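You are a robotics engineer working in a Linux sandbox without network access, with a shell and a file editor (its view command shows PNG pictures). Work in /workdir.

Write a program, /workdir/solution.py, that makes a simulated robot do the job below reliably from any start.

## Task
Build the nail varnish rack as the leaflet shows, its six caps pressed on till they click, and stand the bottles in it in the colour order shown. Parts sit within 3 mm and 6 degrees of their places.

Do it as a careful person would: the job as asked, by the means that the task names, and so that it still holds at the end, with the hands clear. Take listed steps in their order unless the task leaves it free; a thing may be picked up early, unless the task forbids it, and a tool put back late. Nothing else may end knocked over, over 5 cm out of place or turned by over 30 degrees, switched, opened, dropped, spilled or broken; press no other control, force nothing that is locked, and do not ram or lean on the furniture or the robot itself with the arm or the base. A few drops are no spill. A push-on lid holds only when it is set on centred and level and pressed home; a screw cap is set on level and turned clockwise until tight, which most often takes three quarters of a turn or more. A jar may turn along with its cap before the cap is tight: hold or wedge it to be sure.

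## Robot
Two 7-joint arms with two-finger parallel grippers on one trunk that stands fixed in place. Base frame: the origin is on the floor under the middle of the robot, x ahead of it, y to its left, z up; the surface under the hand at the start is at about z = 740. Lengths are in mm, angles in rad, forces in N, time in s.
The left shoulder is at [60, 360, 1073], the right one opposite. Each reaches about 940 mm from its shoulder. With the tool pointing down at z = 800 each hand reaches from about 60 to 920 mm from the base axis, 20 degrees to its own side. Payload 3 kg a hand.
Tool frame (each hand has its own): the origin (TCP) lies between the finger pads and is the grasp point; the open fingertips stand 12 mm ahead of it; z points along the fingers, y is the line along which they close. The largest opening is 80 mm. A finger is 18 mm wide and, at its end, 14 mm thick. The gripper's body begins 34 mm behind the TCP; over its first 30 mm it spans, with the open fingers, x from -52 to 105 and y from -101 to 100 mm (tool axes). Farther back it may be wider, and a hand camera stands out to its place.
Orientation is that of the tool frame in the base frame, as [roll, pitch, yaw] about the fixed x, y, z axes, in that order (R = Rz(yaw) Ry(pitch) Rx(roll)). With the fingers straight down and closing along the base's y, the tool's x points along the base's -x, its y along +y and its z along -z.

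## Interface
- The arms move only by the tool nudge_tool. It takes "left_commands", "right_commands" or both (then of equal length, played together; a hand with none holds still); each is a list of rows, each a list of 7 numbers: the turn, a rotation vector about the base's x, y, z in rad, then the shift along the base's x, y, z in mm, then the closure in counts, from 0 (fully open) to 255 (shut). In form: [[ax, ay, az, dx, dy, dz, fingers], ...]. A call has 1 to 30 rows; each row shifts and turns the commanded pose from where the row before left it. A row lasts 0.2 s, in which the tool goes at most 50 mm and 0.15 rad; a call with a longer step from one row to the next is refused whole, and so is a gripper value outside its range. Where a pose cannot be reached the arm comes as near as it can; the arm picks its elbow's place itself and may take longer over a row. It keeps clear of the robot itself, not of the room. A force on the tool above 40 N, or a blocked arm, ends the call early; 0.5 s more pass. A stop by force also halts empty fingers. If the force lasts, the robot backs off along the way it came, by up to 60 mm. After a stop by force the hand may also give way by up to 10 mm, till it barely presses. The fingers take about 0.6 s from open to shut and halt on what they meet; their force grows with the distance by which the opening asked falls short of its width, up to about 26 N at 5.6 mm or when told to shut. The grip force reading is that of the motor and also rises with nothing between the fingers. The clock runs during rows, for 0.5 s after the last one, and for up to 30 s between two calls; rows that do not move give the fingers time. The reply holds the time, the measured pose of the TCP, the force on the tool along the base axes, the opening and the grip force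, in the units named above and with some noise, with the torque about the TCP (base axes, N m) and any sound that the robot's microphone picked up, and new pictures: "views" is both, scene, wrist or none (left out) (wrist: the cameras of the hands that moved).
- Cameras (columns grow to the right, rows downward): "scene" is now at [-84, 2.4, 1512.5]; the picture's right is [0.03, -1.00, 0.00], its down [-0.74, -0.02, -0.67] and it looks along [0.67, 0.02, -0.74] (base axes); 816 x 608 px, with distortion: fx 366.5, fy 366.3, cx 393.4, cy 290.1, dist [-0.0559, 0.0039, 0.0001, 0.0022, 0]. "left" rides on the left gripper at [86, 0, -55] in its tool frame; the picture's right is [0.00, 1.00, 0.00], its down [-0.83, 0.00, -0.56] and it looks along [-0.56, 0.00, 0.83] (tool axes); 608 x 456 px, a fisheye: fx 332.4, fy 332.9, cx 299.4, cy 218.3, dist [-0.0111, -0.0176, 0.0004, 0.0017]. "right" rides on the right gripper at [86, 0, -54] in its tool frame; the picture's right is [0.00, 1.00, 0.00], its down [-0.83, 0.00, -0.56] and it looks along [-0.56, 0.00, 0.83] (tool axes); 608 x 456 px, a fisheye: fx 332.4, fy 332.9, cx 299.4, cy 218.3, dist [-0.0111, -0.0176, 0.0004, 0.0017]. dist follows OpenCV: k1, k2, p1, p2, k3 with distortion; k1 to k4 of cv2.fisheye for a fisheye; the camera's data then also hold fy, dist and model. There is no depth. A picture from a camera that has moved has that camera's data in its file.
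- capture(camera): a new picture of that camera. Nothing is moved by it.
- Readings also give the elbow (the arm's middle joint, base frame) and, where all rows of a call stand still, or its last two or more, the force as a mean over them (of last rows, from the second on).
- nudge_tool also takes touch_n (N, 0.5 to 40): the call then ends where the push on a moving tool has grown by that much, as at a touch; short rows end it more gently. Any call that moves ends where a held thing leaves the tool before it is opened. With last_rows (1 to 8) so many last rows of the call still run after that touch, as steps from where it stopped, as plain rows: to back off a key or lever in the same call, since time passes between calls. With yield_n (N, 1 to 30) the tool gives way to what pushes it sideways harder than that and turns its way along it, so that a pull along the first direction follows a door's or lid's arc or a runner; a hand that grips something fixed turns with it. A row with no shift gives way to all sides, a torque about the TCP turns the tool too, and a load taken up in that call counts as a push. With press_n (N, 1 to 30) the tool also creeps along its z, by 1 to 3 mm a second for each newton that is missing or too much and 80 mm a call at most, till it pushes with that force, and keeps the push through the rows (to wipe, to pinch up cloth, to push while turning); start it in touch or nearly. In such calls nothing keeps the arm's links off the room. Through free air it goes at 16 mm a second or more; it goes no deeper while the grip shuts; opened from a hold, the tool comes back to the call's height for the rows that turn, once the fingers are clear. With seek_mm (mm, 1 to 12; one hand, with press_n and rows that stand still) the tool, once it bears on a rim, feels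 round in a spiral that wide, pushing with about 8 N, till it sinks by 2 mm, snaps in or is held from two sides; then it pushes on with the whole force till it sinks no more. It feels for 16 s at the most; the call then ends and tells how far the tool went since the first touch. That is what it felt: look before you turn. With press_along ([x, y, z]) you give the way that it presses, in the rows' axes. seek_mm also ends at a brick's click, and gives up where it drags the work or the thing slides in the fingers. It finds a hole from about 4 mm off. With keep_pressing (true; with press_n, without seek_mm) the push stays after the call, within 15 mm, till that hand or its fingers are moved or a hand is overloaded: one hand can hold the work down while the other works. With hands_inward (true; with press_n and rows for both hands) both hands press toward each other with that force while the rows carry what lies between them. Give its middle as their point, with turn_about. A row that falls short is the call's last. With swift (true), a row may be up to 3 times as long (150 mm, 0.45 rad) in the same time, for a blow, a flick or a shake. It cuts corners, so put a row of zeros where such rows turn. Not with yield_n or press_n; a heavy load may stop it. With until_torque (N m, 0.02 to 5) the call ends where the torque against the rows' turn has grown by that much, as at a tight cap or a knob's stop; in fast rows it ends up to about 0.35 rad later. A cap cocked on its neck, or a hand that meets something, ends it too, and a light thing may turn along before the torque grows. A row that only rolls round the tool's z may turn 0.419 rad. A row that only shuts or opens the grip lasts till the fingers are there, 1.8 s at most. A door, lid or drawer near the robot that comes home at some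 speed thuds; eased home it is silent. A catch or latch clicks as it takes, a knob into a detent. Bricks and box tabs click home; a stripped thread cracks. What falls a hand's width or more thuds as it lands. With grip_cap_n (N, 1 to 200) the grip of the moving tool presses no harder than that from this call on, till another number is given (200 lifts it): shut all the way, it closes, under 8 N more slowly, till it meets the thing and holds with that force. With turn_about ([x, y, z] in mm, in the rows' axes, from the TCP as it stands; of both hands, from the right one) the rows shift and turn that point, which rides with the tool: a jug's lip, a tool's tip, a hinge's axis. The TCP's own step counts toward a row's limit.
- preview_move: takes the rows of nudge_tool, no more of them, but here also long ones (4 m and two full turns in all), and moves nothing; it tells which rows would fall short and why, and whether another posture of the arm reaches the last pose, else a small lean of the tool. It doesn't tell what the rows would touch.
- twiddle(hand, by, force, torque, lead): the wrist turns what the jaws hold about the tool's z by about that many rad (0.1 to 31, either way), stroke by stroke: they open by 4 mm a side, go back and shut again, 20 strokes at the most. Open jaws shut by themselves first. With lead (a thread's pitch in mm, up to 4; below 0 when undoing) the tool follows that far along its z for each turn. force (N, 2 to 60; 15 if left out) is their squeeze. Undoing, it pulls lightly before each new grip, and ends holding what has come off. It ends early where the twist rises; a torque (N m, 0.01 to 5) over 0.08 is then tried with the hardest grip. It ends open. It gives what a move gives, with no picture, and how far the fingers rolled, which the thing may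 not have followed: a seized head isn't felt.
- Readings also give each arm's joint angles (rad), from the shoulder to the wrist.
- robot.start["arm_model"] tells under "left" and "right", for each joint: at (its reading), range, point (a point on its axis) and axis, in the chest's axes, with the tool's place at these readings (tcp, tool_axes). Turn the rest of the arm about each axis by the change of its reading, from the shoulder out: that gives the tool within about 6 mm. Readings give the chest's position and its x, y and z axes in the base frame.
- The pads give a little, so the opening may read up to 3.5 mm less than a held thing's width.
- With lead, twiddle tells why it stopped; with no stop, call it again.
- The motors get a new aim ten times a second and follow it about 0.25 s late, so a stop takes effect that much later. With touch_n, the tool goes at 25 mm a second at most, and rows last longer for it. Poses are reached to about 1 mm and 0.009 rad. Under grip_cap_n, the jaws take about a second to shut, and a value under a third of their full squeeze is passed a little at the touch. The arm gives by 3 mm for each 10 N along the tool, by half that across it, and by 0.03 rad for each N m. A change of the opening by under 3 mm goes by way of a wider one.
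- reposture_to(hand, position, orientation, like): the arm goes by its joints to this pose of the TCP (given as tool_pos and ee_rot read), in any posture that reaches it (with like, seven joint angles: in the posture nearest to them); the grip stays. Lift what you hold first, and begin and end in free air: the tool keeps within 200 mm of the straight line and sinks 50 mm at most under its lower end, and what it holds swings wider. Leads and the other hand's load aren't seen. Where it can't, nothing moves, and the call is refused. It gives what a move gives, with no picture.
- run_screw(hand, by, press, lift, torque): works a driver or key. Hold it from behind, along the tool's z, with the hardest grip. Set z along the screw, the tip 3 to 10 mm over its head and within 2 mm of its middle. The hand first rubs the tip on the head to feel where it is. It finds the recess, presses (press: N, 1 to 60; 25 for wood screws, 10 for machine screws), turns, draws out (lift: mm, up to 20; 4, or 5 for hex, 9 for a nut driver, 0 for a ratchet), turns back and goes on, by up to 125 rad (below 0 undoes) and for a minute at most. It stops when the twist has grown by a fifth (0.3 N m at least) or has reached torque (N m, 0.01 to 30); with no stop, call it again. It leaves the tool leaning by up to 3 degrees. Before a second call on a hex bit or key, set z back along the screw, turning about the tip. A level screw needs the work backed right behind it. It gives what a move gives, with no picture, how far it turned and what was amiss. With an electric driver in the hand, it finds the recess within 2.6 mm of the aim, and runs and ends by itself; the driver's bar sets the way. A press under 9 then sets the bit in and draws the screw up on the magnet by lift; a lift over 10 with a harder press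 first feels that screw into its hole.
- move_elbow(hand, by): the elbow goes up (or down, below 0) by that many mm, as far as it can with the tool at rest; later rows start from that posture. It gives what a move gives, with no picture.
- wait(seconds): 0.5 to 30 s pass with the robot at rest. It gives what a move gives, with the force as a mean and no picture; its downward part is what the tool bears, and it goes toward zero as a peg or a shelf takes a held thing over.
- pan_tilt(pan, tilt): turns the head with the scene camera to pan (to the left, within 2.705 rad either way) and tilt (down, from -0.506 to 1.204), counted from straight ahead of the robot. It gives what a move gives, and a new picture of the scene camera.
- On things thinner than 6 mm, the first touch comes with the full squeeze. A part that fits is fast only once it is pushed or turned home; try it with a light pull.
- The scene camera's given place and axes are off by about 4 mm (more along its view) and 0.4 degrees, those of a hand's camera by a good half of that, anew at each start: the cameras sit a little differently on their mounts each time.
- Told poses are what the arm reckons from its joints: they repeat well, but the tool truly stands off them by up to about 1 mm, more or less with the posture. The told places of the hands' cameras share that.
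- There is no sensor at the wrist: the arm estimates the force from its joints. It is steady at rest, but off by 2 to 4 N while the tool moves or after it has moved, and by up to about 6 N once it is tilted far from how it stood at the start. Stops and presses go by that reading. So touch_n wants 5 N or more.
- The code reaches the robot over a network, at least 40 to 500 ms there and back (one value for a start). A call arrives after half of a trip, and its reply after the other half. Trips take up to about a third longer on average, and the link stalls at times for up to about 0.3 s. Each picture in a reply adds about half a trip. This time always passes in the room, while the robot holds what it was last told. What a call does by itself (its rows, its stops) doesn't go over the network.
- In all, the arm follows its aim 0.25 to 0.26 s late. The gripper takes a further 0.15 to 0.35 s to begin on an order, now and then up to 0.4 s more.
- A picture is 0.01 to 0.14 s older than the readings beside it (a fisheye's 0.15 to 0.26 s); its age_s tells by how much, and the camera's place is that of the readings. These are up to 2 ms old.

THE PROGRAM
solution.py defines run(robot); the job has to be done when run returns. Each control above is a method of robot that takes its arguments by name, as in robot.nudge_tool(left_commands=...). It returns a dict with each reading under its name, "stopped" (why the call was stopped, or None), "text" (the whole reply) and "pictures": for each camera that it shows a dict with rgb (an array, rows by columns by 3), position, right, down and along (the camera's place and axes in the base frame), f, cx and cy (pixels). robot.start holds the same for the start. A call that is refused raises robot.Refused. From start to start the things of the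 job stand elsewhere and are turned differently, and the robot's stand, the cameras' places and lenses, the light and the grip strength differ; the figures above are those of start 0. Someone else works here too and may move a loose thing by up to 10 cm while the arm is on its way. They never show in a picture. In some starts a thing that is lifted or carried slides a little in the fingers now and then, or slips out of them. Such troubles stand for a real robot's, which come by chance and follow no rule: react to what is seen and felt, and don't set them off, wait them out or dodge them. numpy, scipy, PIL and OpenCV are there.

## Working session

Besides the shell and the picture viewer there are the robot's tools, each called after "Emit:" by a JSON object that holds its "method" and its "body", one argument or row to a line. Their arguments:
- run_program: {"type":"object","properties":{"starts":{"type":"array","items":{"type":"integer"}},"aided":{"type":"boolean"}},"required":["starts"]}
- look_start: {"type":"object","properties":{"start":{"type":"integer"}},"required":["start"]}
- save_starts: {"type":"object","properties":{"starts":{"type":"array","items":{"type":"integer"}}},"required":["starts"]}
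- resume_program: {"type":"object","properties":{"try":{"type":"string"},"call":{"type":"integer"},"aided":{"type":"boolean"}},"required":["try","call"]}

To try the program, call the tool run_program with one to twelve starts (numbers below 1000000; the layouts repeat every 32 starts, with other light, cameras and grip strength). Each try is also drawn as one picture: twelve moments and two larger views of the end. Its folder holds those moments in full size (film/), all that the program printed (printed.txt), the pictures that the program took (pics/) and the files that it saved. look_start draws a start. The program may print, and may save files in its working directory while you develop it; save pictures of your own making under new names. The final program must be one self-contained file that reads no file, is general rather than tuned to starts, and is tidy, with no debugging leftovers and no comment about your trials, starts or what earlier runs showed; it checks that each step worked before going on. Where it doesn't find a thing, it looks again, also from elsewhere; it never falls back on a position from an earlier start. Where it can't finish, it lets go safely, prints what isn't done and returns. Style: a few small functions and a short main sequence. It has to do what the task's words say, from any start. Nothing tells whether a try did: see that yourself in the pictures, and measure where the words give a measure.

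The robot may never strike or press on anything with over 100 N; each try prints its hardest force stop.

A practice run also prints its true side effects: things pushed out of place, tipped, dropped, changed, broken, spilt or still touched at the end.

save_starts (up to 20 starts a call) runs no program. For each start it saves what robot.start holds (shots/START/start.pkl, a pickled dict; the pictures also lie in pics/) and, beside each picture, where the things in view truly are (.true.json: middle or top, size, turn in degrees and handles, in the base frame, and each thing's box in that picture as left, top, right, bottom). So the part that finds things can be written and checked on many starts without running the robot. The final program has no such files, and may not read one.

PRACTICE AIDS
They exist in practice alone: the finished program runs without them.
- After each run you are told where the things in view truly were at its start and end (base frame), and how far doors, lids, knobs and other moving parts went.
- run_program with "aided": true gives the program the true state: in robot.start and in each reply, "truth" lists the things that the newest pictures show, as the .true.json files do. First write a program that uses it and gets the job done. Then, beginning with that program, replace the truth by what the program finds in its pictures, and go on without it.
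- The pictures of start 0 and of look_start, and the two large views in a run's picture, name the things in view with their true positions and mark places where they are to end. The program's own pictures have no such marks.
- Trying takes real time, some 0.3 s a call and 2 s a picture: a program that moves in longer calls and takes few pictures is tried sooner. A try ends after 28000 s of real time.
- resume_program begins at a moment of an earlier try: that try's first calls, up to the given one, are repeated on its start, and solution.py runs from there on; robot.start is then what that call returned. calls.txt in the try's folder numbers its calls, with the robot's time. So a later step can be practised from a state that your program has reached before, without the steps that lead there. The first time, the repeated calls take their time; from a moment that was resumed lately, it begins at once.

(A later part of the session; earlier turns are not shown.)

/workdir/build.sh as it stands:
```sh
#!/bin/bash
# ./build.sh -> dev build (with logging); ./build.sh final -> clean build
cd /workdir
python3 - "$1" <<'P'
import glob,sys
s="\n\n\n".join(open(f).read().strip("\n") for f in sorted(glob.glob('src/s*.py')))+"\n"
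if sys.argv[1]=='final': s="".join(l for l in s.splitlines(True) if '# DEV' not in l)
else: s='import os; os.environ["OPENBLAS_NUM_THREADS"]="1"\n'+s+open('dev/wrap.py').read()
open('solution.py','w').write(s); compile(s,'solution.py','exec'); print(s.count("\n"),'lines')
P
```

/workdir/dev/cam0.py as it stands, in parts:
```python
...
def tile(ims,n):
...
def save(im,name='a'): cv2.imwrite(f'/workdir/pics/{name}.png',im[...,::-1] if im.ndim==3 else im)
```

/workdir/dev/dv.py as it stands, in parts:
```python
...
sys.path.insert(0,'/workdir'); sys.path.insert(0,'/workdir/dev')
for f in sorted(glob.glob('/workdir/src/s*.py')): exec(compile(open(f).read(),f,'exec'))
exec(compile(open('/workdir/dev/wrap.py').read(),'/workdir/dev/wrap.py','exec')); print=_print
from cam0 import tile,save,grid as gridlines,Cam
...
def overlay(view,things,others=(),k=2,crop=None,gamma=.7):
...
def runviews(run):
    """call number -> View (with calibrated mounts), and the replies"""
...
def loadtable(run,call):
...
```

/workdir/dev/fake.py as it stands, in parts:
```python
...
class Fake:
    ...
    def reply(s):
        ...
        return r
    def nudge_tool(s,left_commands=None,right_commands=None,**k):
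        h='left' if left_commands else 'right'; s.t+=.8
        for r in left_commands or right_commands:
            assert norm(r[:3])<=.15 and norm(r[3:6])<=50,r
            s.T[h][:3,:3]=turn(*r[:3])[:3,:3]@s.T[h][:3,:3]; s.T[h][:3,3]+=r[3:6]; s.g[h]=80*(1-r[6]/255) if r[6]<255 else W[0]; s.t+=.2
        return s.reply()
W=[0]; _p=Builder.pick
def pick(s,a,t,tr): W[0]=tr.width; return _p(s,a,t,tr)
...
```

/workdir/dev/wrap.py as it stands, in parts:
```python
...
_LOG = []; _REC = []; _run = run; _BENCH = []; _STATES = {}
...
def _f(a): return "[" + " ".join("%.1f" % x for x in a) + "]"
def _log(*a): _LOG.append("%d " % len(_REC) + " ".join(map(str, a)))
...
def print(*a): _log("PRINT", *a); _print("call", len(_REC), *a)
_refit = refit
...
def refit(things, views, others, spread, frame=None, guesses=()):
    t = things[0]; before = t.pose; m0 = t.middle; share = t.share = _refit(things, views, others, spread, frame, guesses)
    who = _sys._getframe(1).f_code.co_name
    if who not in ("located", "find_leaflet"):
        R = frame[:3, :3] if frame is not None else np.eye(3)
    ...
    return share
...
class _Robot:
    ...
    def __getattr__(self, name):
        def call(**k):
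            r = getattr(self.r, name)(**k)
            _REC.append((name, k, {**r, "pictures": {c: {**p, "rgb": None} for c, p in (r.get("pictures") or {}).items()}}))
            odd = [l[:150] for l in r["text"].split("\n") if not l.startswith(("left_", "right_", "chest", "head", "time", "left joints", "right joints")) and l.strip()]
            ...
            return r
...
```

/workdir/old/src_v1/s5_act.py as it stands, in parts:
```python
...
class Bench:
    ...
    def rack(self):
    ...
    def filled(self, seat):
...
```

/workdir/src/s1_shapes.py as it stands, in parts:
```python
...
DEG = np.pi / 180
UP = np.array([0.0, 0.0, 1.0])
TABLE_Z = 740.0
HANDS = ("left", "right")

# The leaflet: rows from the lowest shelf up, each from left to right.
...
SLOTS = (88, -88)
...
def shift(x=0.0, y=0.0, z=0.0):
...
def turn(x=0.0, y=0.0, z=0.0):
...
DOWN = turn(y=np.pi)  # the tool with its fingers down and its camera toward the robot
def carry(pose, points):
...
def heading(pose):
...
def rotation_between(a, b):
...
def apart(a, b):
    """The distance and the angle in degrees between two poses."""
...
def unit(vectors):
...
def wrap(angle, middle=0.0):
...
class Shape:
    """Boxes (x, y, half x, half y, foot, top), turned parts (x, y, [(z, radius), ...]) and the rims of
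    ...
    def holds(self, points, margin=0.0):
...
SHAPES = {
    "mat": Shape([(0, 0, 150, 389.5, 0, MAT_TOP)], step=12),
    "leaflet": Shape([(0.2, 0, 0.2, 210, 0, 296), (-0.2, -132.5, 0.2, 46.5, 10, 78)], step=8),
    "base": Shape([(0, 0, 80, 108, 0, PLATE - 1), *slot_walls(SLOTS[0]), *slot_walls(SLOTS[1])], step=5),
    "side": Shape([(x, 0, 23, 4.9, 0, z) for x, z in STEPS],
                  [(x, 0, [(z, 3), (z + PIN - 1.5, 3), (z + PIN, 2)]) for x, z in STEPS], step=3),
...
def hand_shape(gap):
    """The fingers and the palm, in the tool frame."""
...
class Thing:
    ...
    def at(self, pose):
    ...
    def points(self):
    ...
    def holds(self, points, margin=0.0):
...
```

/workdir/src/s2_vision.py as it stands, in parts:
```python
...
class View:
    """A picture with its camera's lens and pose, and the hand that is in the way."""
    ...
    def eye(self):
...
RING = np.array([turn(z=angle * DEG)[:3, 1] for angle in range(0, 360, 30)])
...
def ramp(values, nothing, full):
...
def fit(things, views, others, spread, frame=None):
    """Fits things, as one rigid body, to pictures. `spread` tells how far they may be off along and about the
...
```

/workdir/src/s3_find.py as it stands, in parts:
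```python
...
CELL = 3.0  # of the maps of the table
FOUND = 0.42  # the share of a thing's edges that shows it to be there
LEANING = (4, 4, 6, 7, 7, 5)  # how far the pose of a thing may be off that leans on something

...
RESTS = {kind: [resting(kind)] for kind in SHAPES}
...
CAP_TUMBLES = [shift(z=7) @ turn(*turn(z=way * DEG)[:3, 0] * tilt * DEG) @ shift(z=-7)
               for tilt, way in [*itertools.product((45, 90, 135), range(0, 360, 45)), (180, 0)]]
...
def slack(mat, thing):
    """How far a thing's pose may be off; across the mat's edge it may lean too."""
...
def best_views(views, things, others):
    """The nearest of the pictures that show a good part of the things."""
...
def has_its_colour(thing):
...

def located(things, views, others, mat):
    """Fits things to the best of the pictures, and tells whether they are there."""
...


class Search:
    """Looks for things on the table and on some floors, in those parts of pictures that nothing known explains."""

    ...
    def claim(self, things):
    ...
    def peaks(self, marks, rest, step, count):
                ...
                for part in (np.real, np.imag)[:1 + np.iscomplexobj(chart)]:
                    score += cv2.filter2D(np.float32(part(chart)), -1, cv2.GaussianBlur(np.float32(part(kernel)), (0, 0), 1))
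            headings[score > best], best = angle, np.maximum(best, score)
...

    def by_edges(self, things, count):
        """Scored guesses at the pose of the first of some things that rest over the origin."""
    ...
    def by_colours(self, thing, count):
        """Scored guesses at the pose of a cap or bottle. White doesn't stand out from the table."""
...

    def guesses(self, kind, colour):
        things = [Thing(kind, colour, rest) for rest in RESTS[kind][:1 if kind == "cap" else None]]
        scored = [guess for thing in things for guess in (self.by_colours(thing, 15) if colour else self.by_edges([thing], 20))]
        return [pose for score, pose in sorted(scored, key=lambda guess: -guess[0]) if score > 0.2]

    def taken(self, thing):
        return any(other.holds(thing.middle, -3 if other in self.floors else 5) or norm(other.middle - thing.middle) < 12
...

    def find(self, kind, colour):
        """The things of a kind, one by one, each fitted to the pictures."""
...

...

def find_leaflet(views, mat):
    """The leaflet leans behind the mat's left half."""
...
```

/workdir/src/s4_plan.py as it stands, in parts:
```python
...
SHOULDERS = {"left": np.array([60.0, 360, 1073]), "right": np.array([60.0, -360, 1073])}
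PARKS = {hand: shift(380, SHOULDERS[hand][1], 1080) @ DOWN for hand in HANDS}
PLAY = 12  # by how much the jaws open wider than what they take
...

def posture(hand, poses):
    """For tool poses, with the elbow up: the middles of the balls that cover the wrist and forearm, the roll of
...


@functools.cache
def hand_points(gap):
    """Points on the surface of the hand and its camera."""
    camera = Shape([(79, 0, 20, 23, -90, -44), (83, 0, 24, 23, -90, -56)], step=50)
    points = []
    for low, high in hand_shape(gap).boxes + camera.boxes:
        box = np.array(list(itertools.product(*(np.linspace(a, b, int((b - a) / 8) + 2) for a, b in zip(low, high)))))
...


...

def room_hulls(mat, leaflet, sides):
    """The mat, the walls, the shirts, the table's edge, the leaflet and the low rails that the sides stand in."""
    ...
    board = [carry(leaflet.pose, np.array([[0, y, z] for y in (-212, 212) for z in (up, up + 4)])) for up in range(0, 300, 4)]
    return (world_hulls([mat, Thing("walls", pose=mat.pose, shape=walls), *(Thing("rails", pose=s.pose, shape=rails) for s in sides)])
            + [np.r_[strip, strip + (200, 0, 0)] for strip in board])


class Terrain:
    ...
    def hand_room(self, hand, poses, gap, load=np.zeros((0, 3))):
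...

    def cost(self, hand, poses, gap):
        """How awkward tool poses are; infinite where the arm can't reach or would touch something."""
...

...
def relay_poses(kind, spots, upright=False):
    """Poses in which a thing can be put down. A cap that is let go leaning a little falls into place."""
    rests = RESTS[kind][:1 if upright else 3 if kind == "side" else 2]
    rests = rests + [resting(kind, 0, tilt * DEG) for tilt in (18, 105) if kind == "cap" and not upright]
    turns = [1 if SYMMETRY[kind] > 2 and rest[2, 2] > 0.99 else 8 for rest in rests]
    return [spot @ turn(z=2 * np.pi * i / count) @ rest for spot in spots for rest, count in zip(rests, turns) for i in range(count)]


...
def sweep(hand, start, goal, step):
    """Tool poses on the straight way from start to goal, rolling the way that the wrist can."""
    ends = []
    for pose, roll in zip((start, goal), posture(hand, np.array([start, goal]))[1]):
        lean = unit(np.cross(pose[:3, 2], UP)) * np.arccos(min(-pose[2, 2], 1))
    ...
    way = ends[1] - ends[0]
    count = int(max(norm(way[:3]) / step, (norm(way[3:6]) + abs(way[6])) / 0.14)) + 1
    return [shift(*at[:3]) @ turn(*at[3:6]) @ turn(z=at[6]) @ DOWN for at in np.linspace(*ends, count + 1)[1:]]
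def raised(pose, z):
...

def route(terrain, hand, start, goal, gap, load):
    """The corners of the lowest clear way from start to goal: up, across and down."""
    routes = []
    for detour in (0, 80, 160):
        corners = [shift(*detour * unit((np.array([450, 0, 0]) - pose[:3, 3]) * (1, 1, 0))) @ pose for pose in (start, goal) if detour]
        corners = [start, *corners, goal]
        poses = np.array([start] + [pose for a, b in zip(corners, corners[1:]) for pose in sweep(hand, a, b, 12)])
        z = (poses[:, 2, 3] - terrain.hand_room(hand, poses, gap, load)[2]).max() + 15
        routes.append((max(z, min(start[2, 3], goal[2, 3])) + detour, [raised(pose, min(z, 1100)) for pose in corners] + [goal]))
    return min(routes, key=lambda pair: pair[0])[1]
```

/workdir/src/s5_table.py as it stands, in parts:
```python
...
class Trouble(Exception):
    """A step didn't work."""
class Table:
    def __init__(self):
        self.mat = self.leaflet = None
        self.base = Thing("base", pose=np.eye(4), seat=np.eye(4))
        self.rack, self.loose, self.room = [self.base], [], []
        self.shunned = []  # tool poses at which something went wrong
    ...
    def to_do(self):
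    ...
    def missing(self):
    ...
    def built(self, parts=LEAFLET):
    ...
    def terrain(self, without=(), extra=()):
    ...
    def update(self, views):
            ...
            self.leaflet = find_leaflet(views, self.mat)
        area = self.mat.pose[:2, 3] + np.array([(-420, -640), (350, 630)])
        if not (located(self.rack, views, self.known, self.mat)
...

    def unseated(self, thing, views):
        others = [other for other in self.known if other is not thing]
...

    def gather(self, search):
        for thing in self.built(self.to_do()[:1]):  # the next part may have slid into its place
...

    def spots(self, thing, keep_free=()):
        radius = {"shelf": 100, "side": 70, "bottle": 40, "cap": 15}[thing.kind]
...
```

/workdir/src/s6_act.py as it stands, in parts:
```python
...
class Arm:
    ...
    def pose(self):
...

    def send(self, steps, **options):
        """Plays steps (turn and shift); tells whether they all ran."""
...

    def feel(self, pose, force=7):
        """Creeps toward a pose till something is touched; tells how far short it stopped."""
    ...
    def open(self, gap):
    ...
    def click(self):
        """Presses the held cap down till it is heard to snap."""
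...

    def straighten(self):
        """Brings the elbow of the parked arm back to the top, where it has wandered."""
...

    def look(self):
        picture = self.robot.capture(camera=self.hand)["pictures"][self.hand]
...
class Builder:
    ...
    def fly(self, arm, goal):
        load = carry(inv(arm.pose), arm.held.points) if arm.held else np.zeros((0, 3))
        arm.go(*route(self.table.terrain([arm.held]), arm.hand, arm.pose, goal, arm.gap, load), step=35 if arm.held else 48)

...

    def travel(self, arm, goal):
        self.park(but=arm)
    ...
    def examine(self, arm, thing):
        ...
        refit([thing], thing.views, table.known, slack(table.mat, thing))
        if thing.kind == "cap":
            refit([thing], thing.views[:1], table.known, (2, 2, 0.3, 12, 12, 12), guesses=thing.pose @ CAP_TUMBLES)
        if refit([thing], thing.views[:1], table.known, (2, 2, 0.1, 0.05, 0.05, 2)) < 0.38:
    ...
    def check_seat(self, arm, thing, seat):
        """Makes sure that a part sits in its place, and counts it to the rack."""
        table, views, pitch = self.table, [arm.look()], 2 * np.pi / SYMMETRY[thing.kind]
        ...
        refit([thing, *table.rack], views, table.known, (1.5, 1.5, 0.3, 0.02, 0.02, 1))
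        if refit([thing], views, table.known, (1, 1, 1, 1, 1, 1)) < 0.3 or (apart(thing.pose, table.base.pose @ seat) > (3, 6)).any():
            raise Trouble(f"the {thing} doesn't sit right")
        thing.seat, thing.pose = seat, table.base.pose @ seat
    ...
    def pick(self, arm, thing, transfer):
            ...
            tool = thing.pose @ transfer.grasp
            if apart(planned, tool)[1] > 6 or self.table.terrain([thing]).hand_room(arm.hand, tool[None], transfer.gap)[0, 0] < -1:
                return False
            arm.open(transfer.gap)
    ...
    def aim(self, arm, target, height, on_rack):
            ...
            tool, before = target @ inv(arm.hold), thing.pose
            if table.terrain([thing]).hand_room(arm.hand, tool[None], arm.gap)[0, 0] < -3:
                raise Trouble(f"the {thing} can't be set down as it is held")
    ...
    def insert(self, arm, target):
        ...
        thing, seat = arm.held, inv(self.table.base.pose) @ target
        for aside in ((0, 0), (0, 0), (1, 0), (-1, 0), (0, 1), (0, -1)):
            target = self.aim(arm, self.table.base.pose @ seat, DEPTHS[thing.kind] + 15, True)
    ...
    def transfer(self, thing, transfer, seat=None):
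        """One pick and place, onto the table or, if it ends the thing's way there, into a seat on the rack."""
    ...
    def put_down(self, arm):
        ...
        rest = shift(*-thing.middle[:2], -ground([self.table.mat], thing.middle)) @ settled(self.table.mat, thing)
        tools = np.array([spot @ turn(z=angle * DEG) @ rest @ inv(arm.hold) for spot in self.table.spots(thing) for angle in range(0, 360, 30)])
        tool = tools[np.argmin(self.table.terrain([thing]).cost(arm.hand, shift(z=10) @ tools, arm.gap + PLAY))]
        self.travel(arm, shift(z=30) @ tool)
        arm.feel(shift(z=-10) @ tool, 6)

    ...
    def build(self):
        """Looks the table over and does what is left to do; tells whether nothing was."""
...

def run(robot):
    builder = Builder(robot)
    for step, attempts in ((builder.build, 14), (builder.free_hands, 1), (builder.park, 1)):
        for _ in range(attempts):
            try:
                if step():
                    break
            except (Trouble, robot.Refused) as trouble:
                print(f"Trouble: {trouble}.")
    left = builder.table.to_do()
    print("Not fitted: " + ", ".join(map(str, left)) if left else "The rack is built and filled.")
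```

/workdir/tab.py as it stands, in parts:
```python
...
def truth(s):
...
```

View /workdir/pics/a.png

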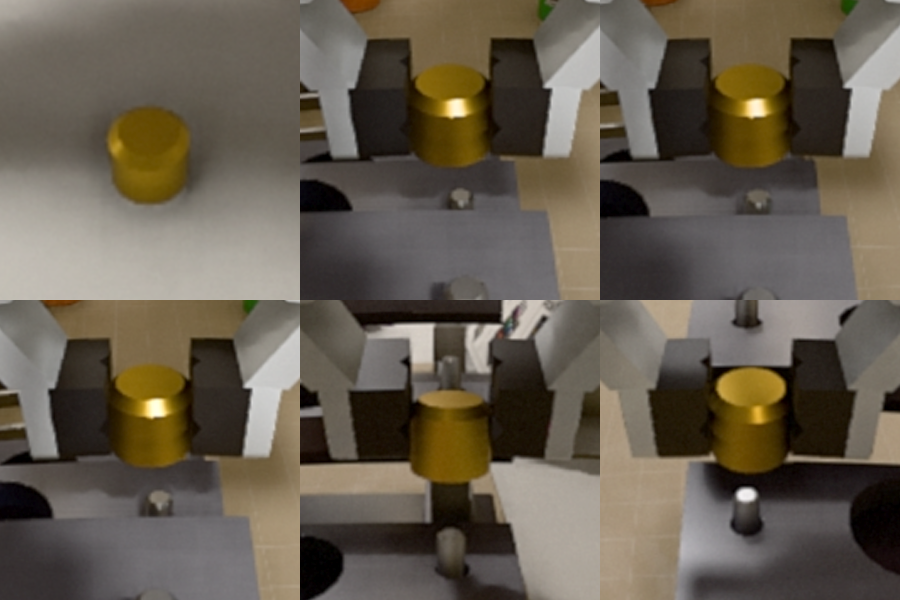

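```bash
cd /workdir && python3 dev/stats.py 011 | tail -9; cat > /tmp/a.py <<'E'
exec(open('dev/dv.py').read())
import re
SHAPES['pin']=Shape(turned=[(0,0,[(0,3),(7.5,3),(9,2)])],rims=[(0,0,9,2),(0,0,7.5,3)],step=.5)
SHAPES['pin2']=Shape(turned=[(0,0,[(0,3),(7.5,3),(9,2)])],rims=[(0,0,0,3.75)],step=.5)
ims=[]
for run in sys.argv[1:]:
    V,R=runviews(run); cur=None
    for l in open(f'runs/{run}/log.txt'):
        if not l[0].isdigit(): continue
        n=int(l.split()[0])
        if ' transfer ' in l: cur=loadtable(run,n) if 'cap' in l and 'SEAT' in l else None
        if cur and 'fit aim' in l:
            t=cur; seat=t.to_do()[0].pose; v=V[n]
            m=re.search(r'at \[([^\]]*)\]',prev); cap=Thing('cap','gold',shift(*map(float,m[1].split())))
            oth=[t.mat,*t.rack,cap]
            _refit(t.rack,[v],oth,(2,2,.3,.02,.02,1),shift(*(t.base.pose@seat)[:3,3]))
            res=''
            for k in ('pin','pin2'):
                pin=Thing(k,pose=t.base.pose@seat); p0=pin.middle; s=_refit([pin],[v],[x for x in oth if x.kind!='side'],(1,1,.05,.01,.01,.01)); res+=' %s %.2f'%(_f((pin.middle-p0)[:2]),s)
            up=[x.at(x.pose) for x in t.rack if x.holds(p0,8)]; mv,s=fit(up,[v],[x for x in oth if not x.holds(p0,8)],(1,1,.05,.01,.01,.3),shift(*p0)); res+=' | %s %.2f'%(_f((carry(mv,p0)-p0)[:2]),s)
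            res+=' yaw %.0f'%(heading(v.hand.pose@DOWN)/DEG)
            ims.append(overlay(v,[pin],[x for x in oth if x.kind!='side'],3,22))
        if cur and 'lower short' in l: print(run[-2:],' '.join(l.split()[:7]),'pin',res,'MISS' if float(l.split()[3])>4.5 else '')
        prev=l
save(tile(ims,10))
E
python3 /tmp/a.py 011_start88 011_start64 011_start72 011_start73 011_start84 011_start87
```

```text
('find_rack', 'base', True) 7 [0.58 0.59 0.61 0.61 0.63] [0.6  0.61 0.66]
('bottle', 'SEAT') 27 {-1: 2, 0: 20, 1: 5}
('bottle', 'aside') 5 {0: 5}
('bottle', 'relay') 4 {-1: 1, 0: 3}
('cap', 'SEAT') 38 {0: 2, 1: 13, 2: 15, 3: 1, 9: 1, 10: 6}
('cap', 'aside') 6 {0: 6}
('cap', 'relay') 2 {-1: 1, 0: 1}
('shelf', 'SEAT') 20 {0: 14, 1: 4, 15: 1, 20: 1}
('side', 'SEAT') 18 {-1: 1, 0: 10, 1: 2, 9: 1, 11: 2, 12: 2}
88 182 lower short 0.9 off [-0.1 0.5] pin  [-0.4 -0.4] 0.42 [-0.2 -0.5] 0.47 | [-0.0 -0.1] 0.65 yaw 87 
88 201 lower short 1.4 off [0.1 -0.2] pin  [-0.6 -0.5] 0.43 [-0.4 -0.6] 0.37 | [0.0 0.0] 0.58 yaw 87 
88 220 lower short 9.8 off [0.5 -0.2] pin  [-1.0 0.8] 0.58 [-0.9 0.8] 0.60 | [-0.1 0.1] 0.73 yaw -93 MISS
88 225 lower short 9.7 off [0.5 -0.4] pin  [-0.9 0.5] 0.48 [-0.9 0.5] 0.46 | [-0.3 0.0] 0.75 yaw -93 MISS
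88 231 lower short 9.5 off [1.0 0.1] pin  [-0.6 0.7] 0.54 [-0.6 0.7] 0.56 | [-0.4 0.1] 0.78 yaw -93 MISS
88 237 lower short 9.7 off [1.7 0.5] pin  [-0.6 0.5] 0.60 [-0.6 0.5] 0.69 | [-0.3 0.1] 0.77 yaw -93 MISS
88 243 lower short 9.6 off [-0.4 0.0] pin  [-0.4 0.6] 0.59 [-0.4 0.7] 0.67 | [-0.3 0.1] 0.77 yaw -93 MISS
88 249 lower short 9.7 off [0.4 -0.7] pin  [-0.5 0.5] 0.53 [-0.5 0.5] 0.53 | [-0.3 0.1] 0.76 yaw -93 MISS
88 287 lower short 1.1 off [0.6 0.3] pin  [0.0 -0.5] 0.42 [0.0 -0.9] 0.46 | [0.1 -0.6] 0.64 yaw 87 
64 167 lower short 0.7 off [0.6 0.1] pin  [-0.5 -0.2] 0.42 [-0.6 -0.2] 0.45 | [-0.1 -0.1] 0.49 yaw 0 
64 185 lower short 1.2 off [0.2 0.2] pin  [0.6 0.8] 0.36 [-0.5 0.1] 0.34 | [-0.0 0.0] 0.65 yaw -0 
64 203 lower short -0.4 off [0.3 0.1] pin  [-0.6 -0.0] 0.45 [-0.6 -0.1] 0.41 | [-0.0 -0.3] 0.56 yaw 0 
64 219 lower short 1.5 off [0.5 0.1] pin  [-0.5 0.1] 0.41 [-0.6 -0.1] 0.40 | [0.2 -0.2] 0.62 yaw 1 
64 264 lower short 2.0 off [-0.2 -0.7] pin  [-0.5 0.7] 0.45 [-0.2 0.6] 0.46 | [0.3 0.3] 0.63 yaw -15 
72 136 lower short 1.0 off [0.2 -0.3] pin  [-0.9 -0.2] 0.54 [-1.0 -0.1] 0.49 | [-0.1 0.2] 0.40 yaw -9 
72 153 lower short 1.8 off [-0.3 -0.2] pin  [-0.8 -0.2] 0.44 [-0.8 -0.1] 0.33 | [0.0 0.2] 0.57 yaw -24 
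72 175 lower short 1.1 off [-0.1 -0.7] pin  [-0.7 0.3] 0.53 [-0.8 0.1] 0.41 | [-0.1 -0.6] 0.51 yaw -9 
72 195 lower short 0.5 off [-0.2 0.6] pin  [0.0 0.2] 0.69 [0.0 0.3] 0.55 | [-0.1 0.7] 0.66 yaw -174 
72 211 lower short 1.5 off [0.4 0.4] pin  [-0.5 -0.4] 0.51 [-0.4 -0.3] 0.43 | [0.3 -0.0] 0.61 yaw 36 
72 236 lower short 2.3 off [-0.2 0.4] pin  [-0.0 0.1] 0.49 [-0.2 0.0] 0.49 | [0.1 -0.1] 0.72 yaw 22 
73 121 lower short 1.2 off [0.1 -0.4] pin  [-0.7 -0.3] 0.47 [-0.5 0.2] 0.49 | [-0.1 0.1] 0.67 yaw -0 
73 139 lower short 1.5 off [0.2 -0.1] pin  [-0.6 -0.3] 0.56 [-0.7 -0.3] 0.52 | [-0.0 0.1] 0.73 yaw -0 
73 190 lower short 1.2 off [-0.4 -0.5] pin  [-0.5 -0.1] 0.55 [-0.6 -0.3] 0.48 | [0.2 -0.7] 0.68 yaw -0 
73 228 lower short 1.6 off [-0.3 -0.3] pin  [-0.2 0.5] 0.48 [-0.3 0.6] 0.42 | [-0.1 -0.5] 0.69 yaw -0 
73 249 lower short 1.7 off [-0.0 -0.4] pin  [-0.3 0.3] 0.45 [-0.3 0.4] 0.45 | [0.3 -0.2] 0.73 yaw 0 
73 301 lower short 2.6 off [0.4 -1.0] pin  [1.0 0.9] 0.44 [-1.4 -0.5] 0.35 | [-0.5 -0.3] 0.67 yaw 60 
84 300 lower short 1.5 off [0.2 -0.8] pin  [-0.1 0.1] 0.48 [-0.3 0.1] 0.47 | [0.0 0.1] 0.58 yaw -0 
84 319 lower short 1.9 off [0.8 -0.4] pin  [-1.0 -0.4] 0.41 [-0.5 0.0] 0.37 | [-0.1 0.1] 0.66 yaw -1 
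84 338 lower short 1.0 off [0.4 0.0] pin  [-0.1 0.2] 0.41 [-1.2 0.2] 0.38 | [-0.8 0.0] 0.61 yaw -1 
84 358 lower short 1.8 off [0.6 -0.1] pin  [-1.6 -0.0] 0.40 [-1.4 0.0] 0.34 | [-0.4 -0.2] 0.63 yaw -0 
84 378 lower short 1.9 off [-0.5 -0.5] pin  [-0.1 0.8] 0.51 [-1.9 -0.1] 0.36 | [-0.8 0.0] 0.69 yaw -29 
84 396 lower short 9.2 off [0.7 -0.7] pin  [0.9 0.4] 0.50 [-0.7 -0.4] 0.37 | [-0.1 -0.1] 0.69 yaw -45 MISS
84 401 lower short 1.8 off [0.1 -0.3] pin  [0.8 0.5] 0.54 [0.6 0.6] 0.45 | [-0.1 -0.1] 0.65 yaw -45 
87 126 lower short 0.8 off [0.1 0.1] pin  [-0.8 -0.3] 0.40 [-0.5 -0.4] 0.32 | [0.1 -0.0] 0.45 yaw -0 
87 146 lower short 1.1 off [0.2 0.1] pin  [-0.1 1.0] 0.45 [-0.2 1.1] 0.35 | [-0.1 -0.2] 0.63 yaw -0 
87 165 lower short 0.7 off [0.2 -0.4] pin  [-0.6 0.2] 0.40 [-0.5 0.1] 0.36 | [0.2 0.1] 0.55 yaw -0 
87 184 lower short 2.3 off [-0.7 0.1] pin  [0.4 0.6] 0.26 [1.1 0.7] 0.19 | [-0.1 -0.0] 0.64 yaw -0 
87 203 lower short 1.6 off [-0.3 0.6] pin  [-0.5 0.5] 0.42 [-0.4 0.5] 0.40 | [0.2 -0.3] 0.65 yaw -30 
```

View /workdir/pics/a.png

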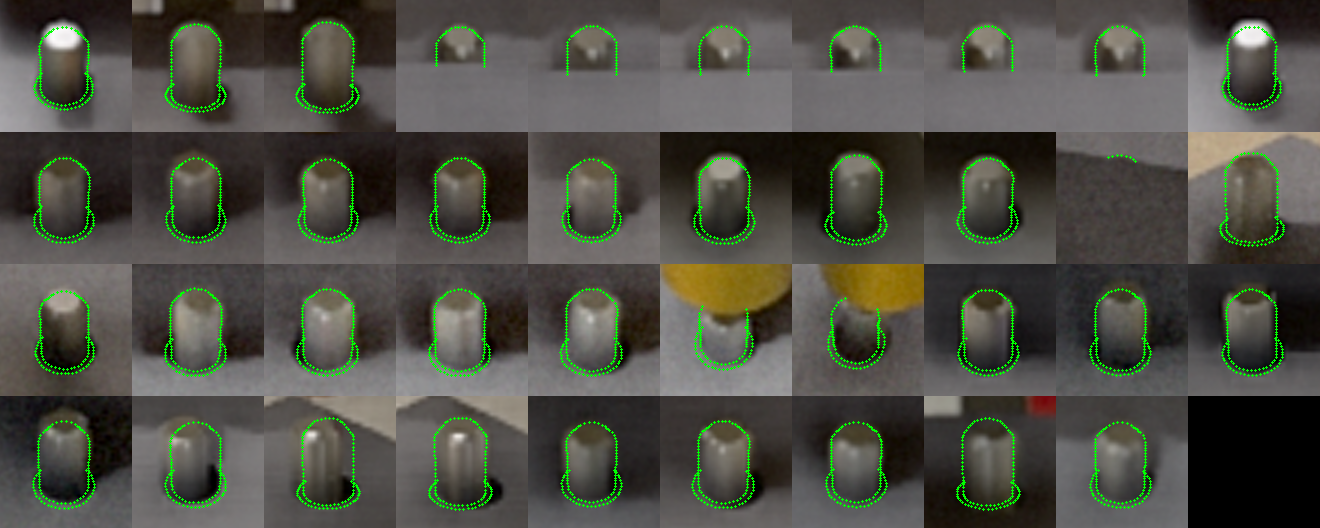

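```bash
cd /workdir && cp -r src old/src_v2 && cat > dev/ed.py <<'E'
import glob
def sub(old,new):
    hits=[f for f in glob.glob('/workdir/src/s*.py')+['/workdir/dev/wrap.py','/workdir/dev/fake.py'] if old in open(f).read()]
    assert len(hits)==1 and open(hits[0]).read().count(old)==1,(old,hits)
    s=open(hits[0]).read(); open(hits[0],'w').write(s.replace(old,new))
def between(a,b,new):
    hits=[f for f in glob.glob('/workdir/src/s*.py') if a in open(f).read()]
    assert len(hits)==1,(a,hits)
    s=open(hits[0]).read(); i=s.index(a); j=s.index(b,i) if b else len(s); open(hits[0],'w').write(s[:i]+new+s[j:])
E
cat > /tmp/e.py <<'E'
exec(open('dev/ed.py').read())
# ---- finding
between('FOUND = 0.42','LEANING =','FOUND, SURE = 0.42, 0.62  # the shares of a thing\'s edges that show it to be there, and that leave no doubt\n')
between('def located(','class Search:','''def unsink(thing):
    """Draws a thing that was fitted too far away, into the table, back along the line of sight."""
    ray = thing.views[0].eye - thing.middle
    thing.pose = shift(*ray / ray[2] * max(0, TABLE_Z - 1 - thing.points[:, 2].min())) @ thing.pose


def locate(things, views, others, mat):
    """Fits things to the best of the pictures. Gives the share of their edges that was found, less if they lean."""
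    first = things[0]
    first.views = best_views(views, things, others)
    if not first.views or not has_its_colour(first):
        return 0.0
    share, unleaned = refit(things, first.views, others, slack(mat, first)), first.pose
    if 0.2 < share < FOUND + 0.1 and len(things) == 1:
        refit(things, first.views[:3], others, LEANING, guesses=first.pose @ CAP_TUMBLES if first.kind == "cap" else ())
        unsink(first)
        leaning = refit(things, first.views, others, (2, 2, 0.2, 1, 1, 1)) - 0.05
        share, first.pose = max((share, unleaned), (leaning, first.pose), key=lambda pair: pair[0])
    return share


''')
sub('''score += cv2.filter2D(np.float32(part(chart)), -1, cv2.GaussianBlur(np.float32(part(kernel)), (0, 0), 1))''',
'''soft = cv2.GaussianBlur(np.float32(part(kernel)), (0, 0), 1)
                    score += cv2.filter2D(np.float32(part(chart)), -1, soft, borderType=cv2.BORDER_CONSTANT)''')
between('    def guesses(self, kind, colour):','    def taken','''    def guesses(self, kind, colour):
        things = [Thing(kind, colour, rest) for rest in RESTS[kind][:1 if kind == "cap" else None]]
        scored = [guess for thing in things for guess in (self.by_colours(thing, 15) if colour else self.by_edges([thing], 20))]
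        yield from (pose for score, pose in sorted(scored, key=lambda guess: -guess[0]) if score > 0.2)

''')
between('    def find(self, kind, colour):','def find_leaflet','''    def candidates(self, kind, colour, hints):
        """Things fitted to the pictures: first those beyond doubt, then the others, from the best down."""
        doubtful = []
        for pose in itertools.chain(hints, self.guesses(kind, colour)):
            thing = Thing(kind, colour, pose)
            share = 0 if self.taken(thing) else locate([thing], self.views, self.known, self.floors[0])
            if share > SURE:
                yield thing
            elif share > FOUND:
                doubtful.append((share, thing))
        yield from (thing for _, thing in sorted(doubtful, key=lambda pair: -pair[0]))

    def find(self, kind, colour, hints):
        for thing in self.candidates(kind, colour, hints):
            if not self.taken(thing):
                self.claim([thing])
                yield thing

    def find_rack(self, rack):
        """Moves the base, with what is built on it, to where it is seen; tells whether it is."""
        guesses = [pose for _, pose in self.by_edges([part.at(part.seat) for part in rack], 4)]
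        refit(rack, self.views, self.known, (3, 3, 3, 1, 1, 4), guesses=guesses)
        if len(rack) == 1:
            rack[0].pose = rack[0].pose @ turn(z=np.pi * (rack[0].pose[0, 0] < 0))
        return locate(rack, self.views, self.known, self.floors[0]) > FOUND


def find_mat(views):
    mat = Thing("mat", pose=np.eye(4))
    mat.pose, *guesses = (pose @ turn(z=np.pi * (pose[0, 0] < 0))
                          for _, pose in Search(views, [], [], (400, -600), (1000, 650)).by_edges([mat], 8))
    return mat if refit([mat], views, [], (4, 4, 0.02, 0.002, 0.002, 2), guesses=guesses) > 0.36 else None


''')
E
python3 /tmp/e.py; cat > /tmp/a.py <<'E'
exec(open('dev/dv.py').read())
for n in range(32):
    s=pickle.load(open(f'shots/{n}/start.pkl','rb')); S=[q['centre'] for q in truth(n) if 'side' in q['name']]; m0=np.array(max(S,key=lambda c:c[1])[:2])+(-21.5,148) if S else np.zeros(2)
    m=find_mat([View(s['pictures']['scene'])]); print(n,m0,len(S),(m.pose[:2,3]-m0).round() if m else _LOG[-1][20:],'%.2f'%m.share if m else '',end=' | ' if n%3<2 else '\n')
for run in sorted(glob.glob('runs/011*')):
    f=sorted(glob.glob(run+'/pics/*scene.png'))[1]; st,rec=pickle.load(open(run+'/rec.pkl','rb')); p=[r['pictures']['scene'] for n,k,r in rec if k.get('camera')=='scene'][0]
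    m=find_mat([View({**p,'rgb':cv2.imread(f)[...,::-1].copy()})]); print(run[-2:],_LOG[-1][22:])
E
python3 /tmp/a.py
```

```text
0 [666.5  70. ] 2 [-12.  -1.] 0.62 | 1 [666.5 -80. ] 2 [-1.  9.] 0.62 | 2 [666.5 -80. ] 2 [-8. -6.] 0.53
3 [666.5 -30. ] 2 [-8. -2.] 0.40 | 4 [666.5 120. ] 2 [6. 7.] 0.84 | 5 [666.5  70. ] 2 [ 5. -5.] 0.62
6 [666.5  20. ] 2 [-12.  -2.] 0.62 | 7 [666.5  70. ] 2 [ 0. -8.] 0.78 | 8 [666.5 -80. ] 2 [7. 7.] 0.68
9 [666.5 120. ] 2 [-2. -2.] 0.63 | 10 [666.5  20. ] 2 [5. 4.] 0.71 | 11 [666.5 -80. ] 2 [-2. -6.] 0.67
12 [661.5 114. ] 2 [ 2. -7.] 0.71 | 13 [666.5 120. ] 2 [1. 4.] 0.66 | 14 [666.5  20. ] 2 [-2.  1.] 0.80
15 [675.5  34. ] 2 [ 5. -1.] 0.81 | 16 [716.5  70. ] 2 [9. 5.] 0.64 | 17 [666.5 -80. ] 2 [14. -1.] 0.60
18 [666.5 -80. ] 2 [ 3. 16.] 0.56 | 19 [716.5 -30. ] 2 [ 1. -4.] 0.69 | 20 [666.5 -80. ] 2 [5. 4.] 0.65
21 [716.5  70. ] 2 [1. 8.] 0.74 | 22 [666.5  70. ] 2 [ 1. -8.] 0.68 | 23 [666.5 -80. ] 2 [ 0. -6.] 0.65
24 [666.5  70. ] 2 [-7. -3.] 0.49 | 25 [666.5  20. ] 2 [-1.  0.] 0.73 | 26 [ 666.5 -180. ] 2 [4. 4.] 0.80
27 [666.5  20. ] 2 [-3. 11.] 0.73 | 28 [666.5  20. ] 2 [ 4. 10.] 0.58 | 29 [668.5  63. ] 2 [-4.  8.] 0.67
30 [666.5 -30. ] 2 [1. 3.] 0.68 | 31 [666.5 -80. ] 2 [ 3. -4.] 0.56 | 64  share 0.73 [0.8 2.3 0.0] [0.0 -0.0 0.1] at [670.8 71.3 740.0] T0 
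72  share 0.71 [-0.1 -2.0 -0.0] [0.0 0.0 0.1] at [666.9 -83.0 740.0] T0 
73  share 0.80 [2.2 0.8 0.0] [0.0 -0.0 0.2] at [666.2 123.8 740.0] T0 
84  share 0.72 [2.7 0.2 -0.0] [0.0 0.0 0.1] at [666.7 -77.8 740.0] T0 
85  share 0.74 [-0.6 1.8 0.0] [0.0 -0.0 0.4] at [723.4 97.8 740.0] T0 
87  share 0.76 [2.9 -1.2 -0.0] [-0.0 0.0 -0.2] at [666.9 -85.2 740.0] T0 
88  share 0.52 [4.5 3.8 0.0] [0.0 -0.0 -0.0] at [662.5 75.8 740.0] T0 
93  share 0.75 [6.4 -0.7 -0.0] [-0.0 0.0 1.7] at [676.4 59.3 740.0] T0 
```

```bash
cd /workdir && cat > /tmp/e.py <<'E'
exec(open('dev/ed.py').read())
sub('TABLE_Z = 740.0\n','TABLE_Z = 740.0\nAHEAD = (650, 0)  # where the robot begins to look\n')
# ---- planning
between('def posture(hand, poses):','@functools.cache\ndef hand_points','''def corner(a, b, opposite):
    return np.arccos(np.minimum((a ** 2 + b ** 2 - opposite ** 2) / (2 * a * b), 1))


def posture(hand, poses):
    """For tool poses, with the elbow up: the middles of the balls that cover the wrist and forearm, rough joint
    angles (counted as on the right arm), and the strain on the arm, which is infinite where it can't reach."""
    shoulder, x, z = SHOULDERS[hand], poses[:, :3, 0], poses[:, :3, 2]
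    flange = poses[:, :3, 3] - 207 * z
    forearm, square = unit((flange - shoulder) * (1, 1, 0)), 1
    for _ in range(3):
        axis = unit(np.cross(z, forearm))
        link = np.cross(axis, z)
        wrist = flange - 88 * link
        stretch, out = norm(wrist - shoulder, axis=1), unit((wrist - shoulder) * (1, 1, 0))
        drop = np.arcsin((shoulder - wrist)[:, 2] / stretch)
        slope = (drop + corner(stretch, FOREARM, UPPER_ARM))[:, None]
        forearm = out * np.cos(slope - 0.15) - UP * np.sin(slope - 0.15)
        square = np.minimum(square, (axis * np.cross(out, UP)).sum(1))
    to_elbow = UP * np.sin(slope) - out * np.cos(slope)
    balls = np.stack([flange + 55 * z, flange, wrist - 70 * axis, wrist, wrist + 70 * axis,
                      wrist + 100 * to_elbow, wrist + 200 * to_elbow], 1)
    to_other_hand = norm(balls[..., :2] - PARKS[hand][:2, 3] * (1, -1), axis=-1).min(1)
    easy = -np.sign(shoulder[1]) * np.pi / 4
    roll = wrap(np.arctan2((x * axis).sum(1), -(x * link).sum(1)), easy)
    lean, twist = drop - corner(stretch, UPPER_ARM, FOREARM) + 1.315, -np.sign(axis[:, 2]) * np.arccos(square.clip(-1, 1))
    joints = np.c_[np.arctan2(out[:, 1], out[:, 0]), lean, 0 * lean, slope[:, 0] - lean + 1.782, twist,
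                   np.arccos((z * forearm).sum(1).clip(-1, 1)) - 0.362, -roll]
    strains = np.array([ramp(stretch, 685, 718), ramp(stretch, 712, 718), ramp(stretch, 320, 300), ramp(square, 0.7, 0.3),
                        ramp(abs(roll - easy), 2.3, 2.65), ramp(to_other_hand, 330, 210)])
    return balls, joints, np.where(strains.max(0) < 1, 1.5 * strains.sum(0) + 0.03 * roll ** 2, np.inf)


''')
sub('PARKS = {','UPPER_ARM, FOREARM = 326.6, 392.8\nPARKS = {')
sub('''    """Points on the surface of the hand and its camera."""
    camera = Shape([(79, 0, 20, 23, -90, -44), (83, 0, 24, 23, -90, -56)], step=50)
''','''    """Points on the surface of the hand, of its camera and of what stands out at its back."""
    extras = Shape([(79, 0, 20, 23, -90, -44), (83, 0, 24, 23, -90, -56), (-42, 0, 10, 100, -56, -42)], step=50)
''')
sub('hand_shape(gap).boxes + camera.boxes','hand_shape(gap).boxes + extras.boxes')
sub('''    rests = RESTS[kind][:1 if upright else 3 if kind == "side" else 2]
''','''    rests = RESTS[kind][:1 if upright else None]
''')
sub('SYMMETRY[kind] > 2 and rest[2, 2] > 0.99','SYMMETRY[kind] > 2 and abs(rest[2, 2]) > 0.99')
sub('''    for pose, roll in zip((start, goal), posture(hand, np.array([start, goal]))[1]):''','''    for pose, roll in zip((start, goal), -posture(hand, np.array([start, goal]))[1][:, 6]):''')
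sub('(norm(way[3:6]) + abs(way[6])) / 0.14','(3 * norm(way[3:6]) + abs(way[6])) / 0.14')
between('def route(',None,'''def route(terrain, hand, start, goal, gap, load):
    """The bends of the lowest clear way from above the start to above the goal."""
    routes = []
    for detour in (0, 80, 160):
        bends = [shift(*detour * unit((np.array([450, 0, 0]) - pose[:3, 3]) * (1, 1, 0))) @ pose for pose in (start, goal) if detour]
        bends = [start, *bends, goal]
        poses = np.array([start] + [pose for a, b in zip(bends, bends[1:]) for pose in sweep(hand, a, b, 12)])
        z = (poses[:, 2, 3] - terrain.hand_room(hand, poses, gap, load)[2]).max() + 25
        routes.append((max(z, min(start[2, 3], goal[2, 3])) + detour, [raised(pose, min(z, 1100)) for pose in bends]))
    return min(routes, key=lambda pair: pair[0])[1]
''')
# ---- table
sub('''        self.base = Thing("base", pose=np.eye(4), seat=np.eye(4))
        self.rack, self.loose, self.room = [self.base], [], []''','''        self.base = Thing("base", pose=shift(*AHEAD, TABLE_Z), seat=np.eye(4))
        self.rack, self.loose, self.rails, self.room = [self.base], [], [], []''')
between('        area = self.mat.pose[:2, 3]','    def unseated','''        area = self.mat.pose[:2, 3] + np.array([(-440, -660), (370, 660)])
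        if not Search(views, [self.mat, self.leaflet], [self.mat], *area).find_rack(self.rack):
            raise Trouble("the rack's base isn't in sight")
        hints = [*self.loose, *self.built(self.to_do()[:1])]  # the next part may have slid into its place
        self.rack = [thing for thing in self.rack if thing is self.base or not self.unseated(thing, views)]
        self.loose = [thing for thing in self.loose if locate([thing], views, self.known, self.mat) > SURE]
        for floors in ([self.mat], [self.mat, *(thing for thing in self.rack if not thing.colour)]):
            if self.missing():
                self.gather(Search(views, self.known, floors, *area), hints)
        if len(self.rails) < len(SLOTS) and len(self.rack) == 1:
            self.rails = [thing.pose for thing in self.loose if thing.kind == "side"]
            self.room = room_hulls(self.mat, self.leaflet, self.rails)

''')
between('    def gather(self, search):','    def spots','''    def gather(self, search, hints):
        for (kind, colour), count in sorted(self.missing().items(), key=lambda item: -SHAPES[item[0][0]].radius):
            poses = [thing.pose for thing in hints if (thing.kind, thing.colour) == (kind, colour)]
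            self.loose += itertools.islice(search.find(kind, colour, poses), count)

''')
sub('def room_hulls(mat, leaflet, sides):','def room_hulls(mat, leaflet, rail_poses):')
sub('*(Thing("rails", pose=s.pose, shape=rails) for s in sides)])','*(Thing("rails", "", pose, rails) for pose in rail_poses)])')
# ---- arm
between('    def send(self, steps','    def feel(','''    def heed(self, reply, feeling=False):
        """Takes in the reply to a move; tells whether the move ran to its end."""
        self.reply = reply
        if self.held:
            self.held.pose = self.pose @ self.hold
            if self.gap < 0.6 * self.width:
                thing, self.held = self.held, None
                raise Trouble(f"the {thing} slipped out of the fingers")
        if reply["stopped"] and not feeling:
            raise Trouble(f"the {self.hand} arm was {reply['stopped']}")
        return not reply["stopped"]

    def send(self, steps, **touch):
        """Plays steps (turn and shift); tells whether they all ran."""
        rows = [[*map(float, step), self.closure] for step in steps]
        return all(self.heed(self.robot.nudge_tool(**{f"{self.hand}_commands": rows[first:first + 30]}, **touch), bool(touch))
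                   for first in range(0, len(rows), 30))

    def move(self, *poses, step=35, **touch):
        """Goes straight through poses, slowly on the way down. The arm sets its aim in whole millimetres."""
        steps, here = [], self.pose
        for goal in poses:
            way = (goal - here)[:3, 3]
            for pose in sweep(self.hand, here, shift(*way.round() - way) @ goal, min(step, 25) if way[2] < 0 else step):
                steps.append(np.r_[rotation_between(here, pose), (pose - here)[:3, 3]])
                here = pose
            steps += [np.zeros(6)] * int(norm(way) > 12)
        return self.send(steps, **touch)

    def swing(self, goal):
        """Travels by the joints, in short legs. That keeps the elbow on top; in rows it would wander toward the wall."""
        way = sweep(self.hand, self.pose, goal, 20)
        for leg in np.array_split(way, (len(way) + 8) // 9):
            pose, joints = leg[-1], posture(self.hand, leg)[1][-1]
            joints[::2] *= -np.sign(SHOULDERS[self.hand][1])
            try:
                self.heed(self.robot.reposture_to(hand=self.hand, position=pose[:3, 3].tolist(), like=joints.tolist(),
                                                  orientation=Rotation.from_matrix(pose[:3, :3]).as_euler("xyz").tolist()))
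            except self.robot.Refused:
                self.move(pose)

    def go(self, goal):
        for tolerance in ((0.6, 0.5), (1.5, 2)):
            if (apart(self.pose, goal) > tolerance).any():
                self.move(goal)
        if apart(self.pose, goal).max() > 5:
            raise Trouble(f"the {self.hand} arm fell short")

''')
between('    def straighten(self):','    def look(','')
between('        arm.go(*route(','    def travel(','''        top, *bends = route(self.table.terrain([arm.held]), arm.hand, arm.pose, goal, arm.gap, load)
        if apart(arm.pose, top)[0] > 1:
            arm.move(top)
        for pose in bends:
            arm.swing(pose)
        if apart(arm.pose, goal).max() > 2:
            arm.go(goal)

    def park(self, but=None):
        for hand, arm in self.arms.items():
            if arm is not but and apart(arm.pose, PARKS[hand])[0] > 20:
                self.fly(arm, PARKS[hand])

''')
sub('''        if thing.kind == "cap":
            refit([thing], thing.views[:1]''','''        unsink(thing)
        if thing.kind == "cap":
            refit([thing], thing.views[:1]''')
sub('''        """Makes sure that a part sits in its place, and counts it to the rack."""''','''        """Makes sure that a part sits in its place, and counts it to the rack. A cap has told so by its click."""''')
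sub('''        if refit([thing], views, table.known, (1, 1, 1, 1, 1, 1)) < 0.3 or (apart(thing.pose, table.base.pose @ seat) > (3, 6)).any():
''','''        if thing.kind != "cap" and (refit([thing], views, table.known, (1, 1, 1, 1, 1, 1)) < 0.3
                                    or (apart(thing.pose, table.base.pose @ seat) > (3, 6)).any()):
''')
sub('''            if apart(planned, tool)[1] > 6 or self.table.terrain([thing]).hand_room(arm.hand, tool[None], transfer.gap)[0, 0] < -1:
''','''            if apart(planned, tool)[1] > 6 or not self.table.terrain([thing]).admits(arm.hand, tool, transfer.gap, 1):
''')
sub('''            if table.terrain([thing]).hand_room(arm.hand, tool[None], arm.gap)[0, 0] < -3:''','''            if not table.terrain([thing]).admits(arm.hand, tool, arm.gap, 3):''')
sub('''    def cost(self, hand, poses, gap):''','''    def admits(self, hand, pose, gap, leeway):
        nearer = shift(*leeway * unit(SHOULDERS[hand] - pose[:3, 3])) @ pose
        return np.isfinite(posture(hand, nearer[None])[2][0]) and self.hand_room(hand, pose[None], gap)[0, 0] > -leeway

    def cost(self, hand, poses, gap):''')
sub('for aside in ((0, 0), (0, 0), (1, 0), (-1, 0), (0, 1), (0, -1)):','for aside in (0 * UP, 0 * UP, *1.7 * RING[[0, 6, 2, 8, 4, 10]]):')
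between('def run(robot):',None,'''def run(robot):
    builder, setbacks = Builder(robot), collections.Counter()  # by the number of parts that are left to fit
    while setbacks[len(builder.table.to_do())] < 6:
        try:
            if builder.build():
                break
        except (Trouble, robot.Refused) as trouble:
            print(f"Trouble: {trouble}.")
        setbacks[len(builder.table.to_do())] += 1
    for step in (builder.free_hands, builder.park):
        with contextlib.suppress(Trouble, robot.Refused):
            step()
    left = builder.table.to_do()
    print("Not fitted: " + ", ".join(map(str, left)) if left else "The rack is built and filled.")
''')
sub('''        tools = np.array([spot @ turn(z=angle * DEG) @ rest @ inv(arm.hold) for spot in self.table.spots(thing) for angle in range(0, 360, 30)])
''','''        tools = np.array([spot @ turn(z=angle * DEG) @ rest @ inv(arm.hold) for spot in self.table.spots(thing) for angle in range(0, 360, 30)])
        if not len(tools):
            raise Trouble(f"there is no room to put the {thing} down")
''')
# ---- harness
sub('if who not in ("located", "find_leaflet"):','if who not in ("locate", "find_leaflet"):')
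sub('''            r = getattr(self.r, name)(**k)
''','''            try: r = getattr(self.r, name)(**k)
            except self.Refused as e: _log("REFUSED", name, k.get("position"), str(e)[:200]); raise
''')
sub('''    def nudge_tool(s,left''','''    def reposture_to(s,hand,position,orientation,like):
        s.T[hand]=shift(*position); s.T[hand][:3,:3]=Rotation.from_euler('xyz',orientation).as_matrix(); s.t+=2; LEGS.append((hand,s.T[hand].copy(),like)); return s.reply()
    def nudge_tool(s,left''')
sub('W=[0]; _p=','LEGS=[]; W=[0]; _p=')
E
python3 /tmp/e.py && ./build.sh && python3 - <<'E'
import pickle,glob,collections
C=collections.Counter()
for f in glob.glob('runs/01[01]*/rec.pkl'):
    for n,k,r in pickle.load(open(f,'rb'))[1]:
        if r['stopped'] and 'touch_n' not in k: C[r['stopped'].split(':')[1][:70]]+=1
print(C)
E
cat dev/push.py | head -30; ls tables | tr '\n' ' '; nproc; ls -d runs/008*|tr '\n' ' '
```

```text
1472 lines
Counter({' the arm was blocked (forearm on something outside); the commanded pos': 14, ' the force on the tool passed its limit at 40 N (the readings are from': 8, ' it sank and bears again, or is held from two sides; the commanded pos': 4, ' the force on the tool passed its limit at 41 N (the readings are from': 2, ' the held thing left the tool; the commanded pose is now the measured ': 1, ' the force on the tool passed its limit at 50 N (the readings are from': 1, ' the force on the tool passed its limit at 51 N (the readings are from': 1, ' the force on the tool passed its limit at 53 N (the readings are from': 1, ' the force on the tool passed its limit at 45 N (the readings are from': 1})
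exec(open('dev/dv.py').read())
def truthtable(n):
    T=truth(n); t=Table(); 
    for q in T:
        kind=next(k for k in SHAPES if k in q['name']); col=q['name'].split()[0] if kind in('cap','bottle') else ''
        rest=RESTS[kind][1 if q['tilt']>45 else 0]
        x=Thing(kind,col,shift(*q['centre'][:2],q['foot_top_z'][0])@turn(z=(q['yaw']+90)*DEG)@rest)
        if kind=='base': t.base.pose=x.pose@turn(z=np.pi*(x.pose[0,0]<0))
        else: t.loose.append(x)
    sides=[x for x in t.loose if x.kind=='side']; s=max(sides,key=lambda x:x.pose[1,3])
    t.mat=Thing('mat',pose=shift(*s.pose[:2,3]+(-21.5,148),740)); t.leaflet=Thing('leaflet',pose=t.mat.pose@shift(180,330,5)@turn(y=.5)); t.room=room_hulls(t.mat,t.leaflet,sides)
    return t
if __name__=='__main__':
  for n in range(32):
    t=truthtable(n); t0=time.time(); c=site_cost(t.mat,t.base); p=t.best_push()
    if c>0: print(n,t.base.middle.round(),'cost %.1f'%c,'%.0fs'%(time.time()-t0),p and (p[0],_tool(p[1][0]),_tool(p[1][-1]),[str(x) for x in t.loose if p[2].holds(x.points).any()]))
1.pkl 10.pkl 13.pkl 18.pkl 20.pkl 23.pkl 25.pkl 6.pkl 8.pkl 2
runs/008_start33 runs/008_start38 runs/008_start40 runs/008_start42 runs/008_start45 runs/008_start50 runs/008_start55 runs/008_start57 
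```

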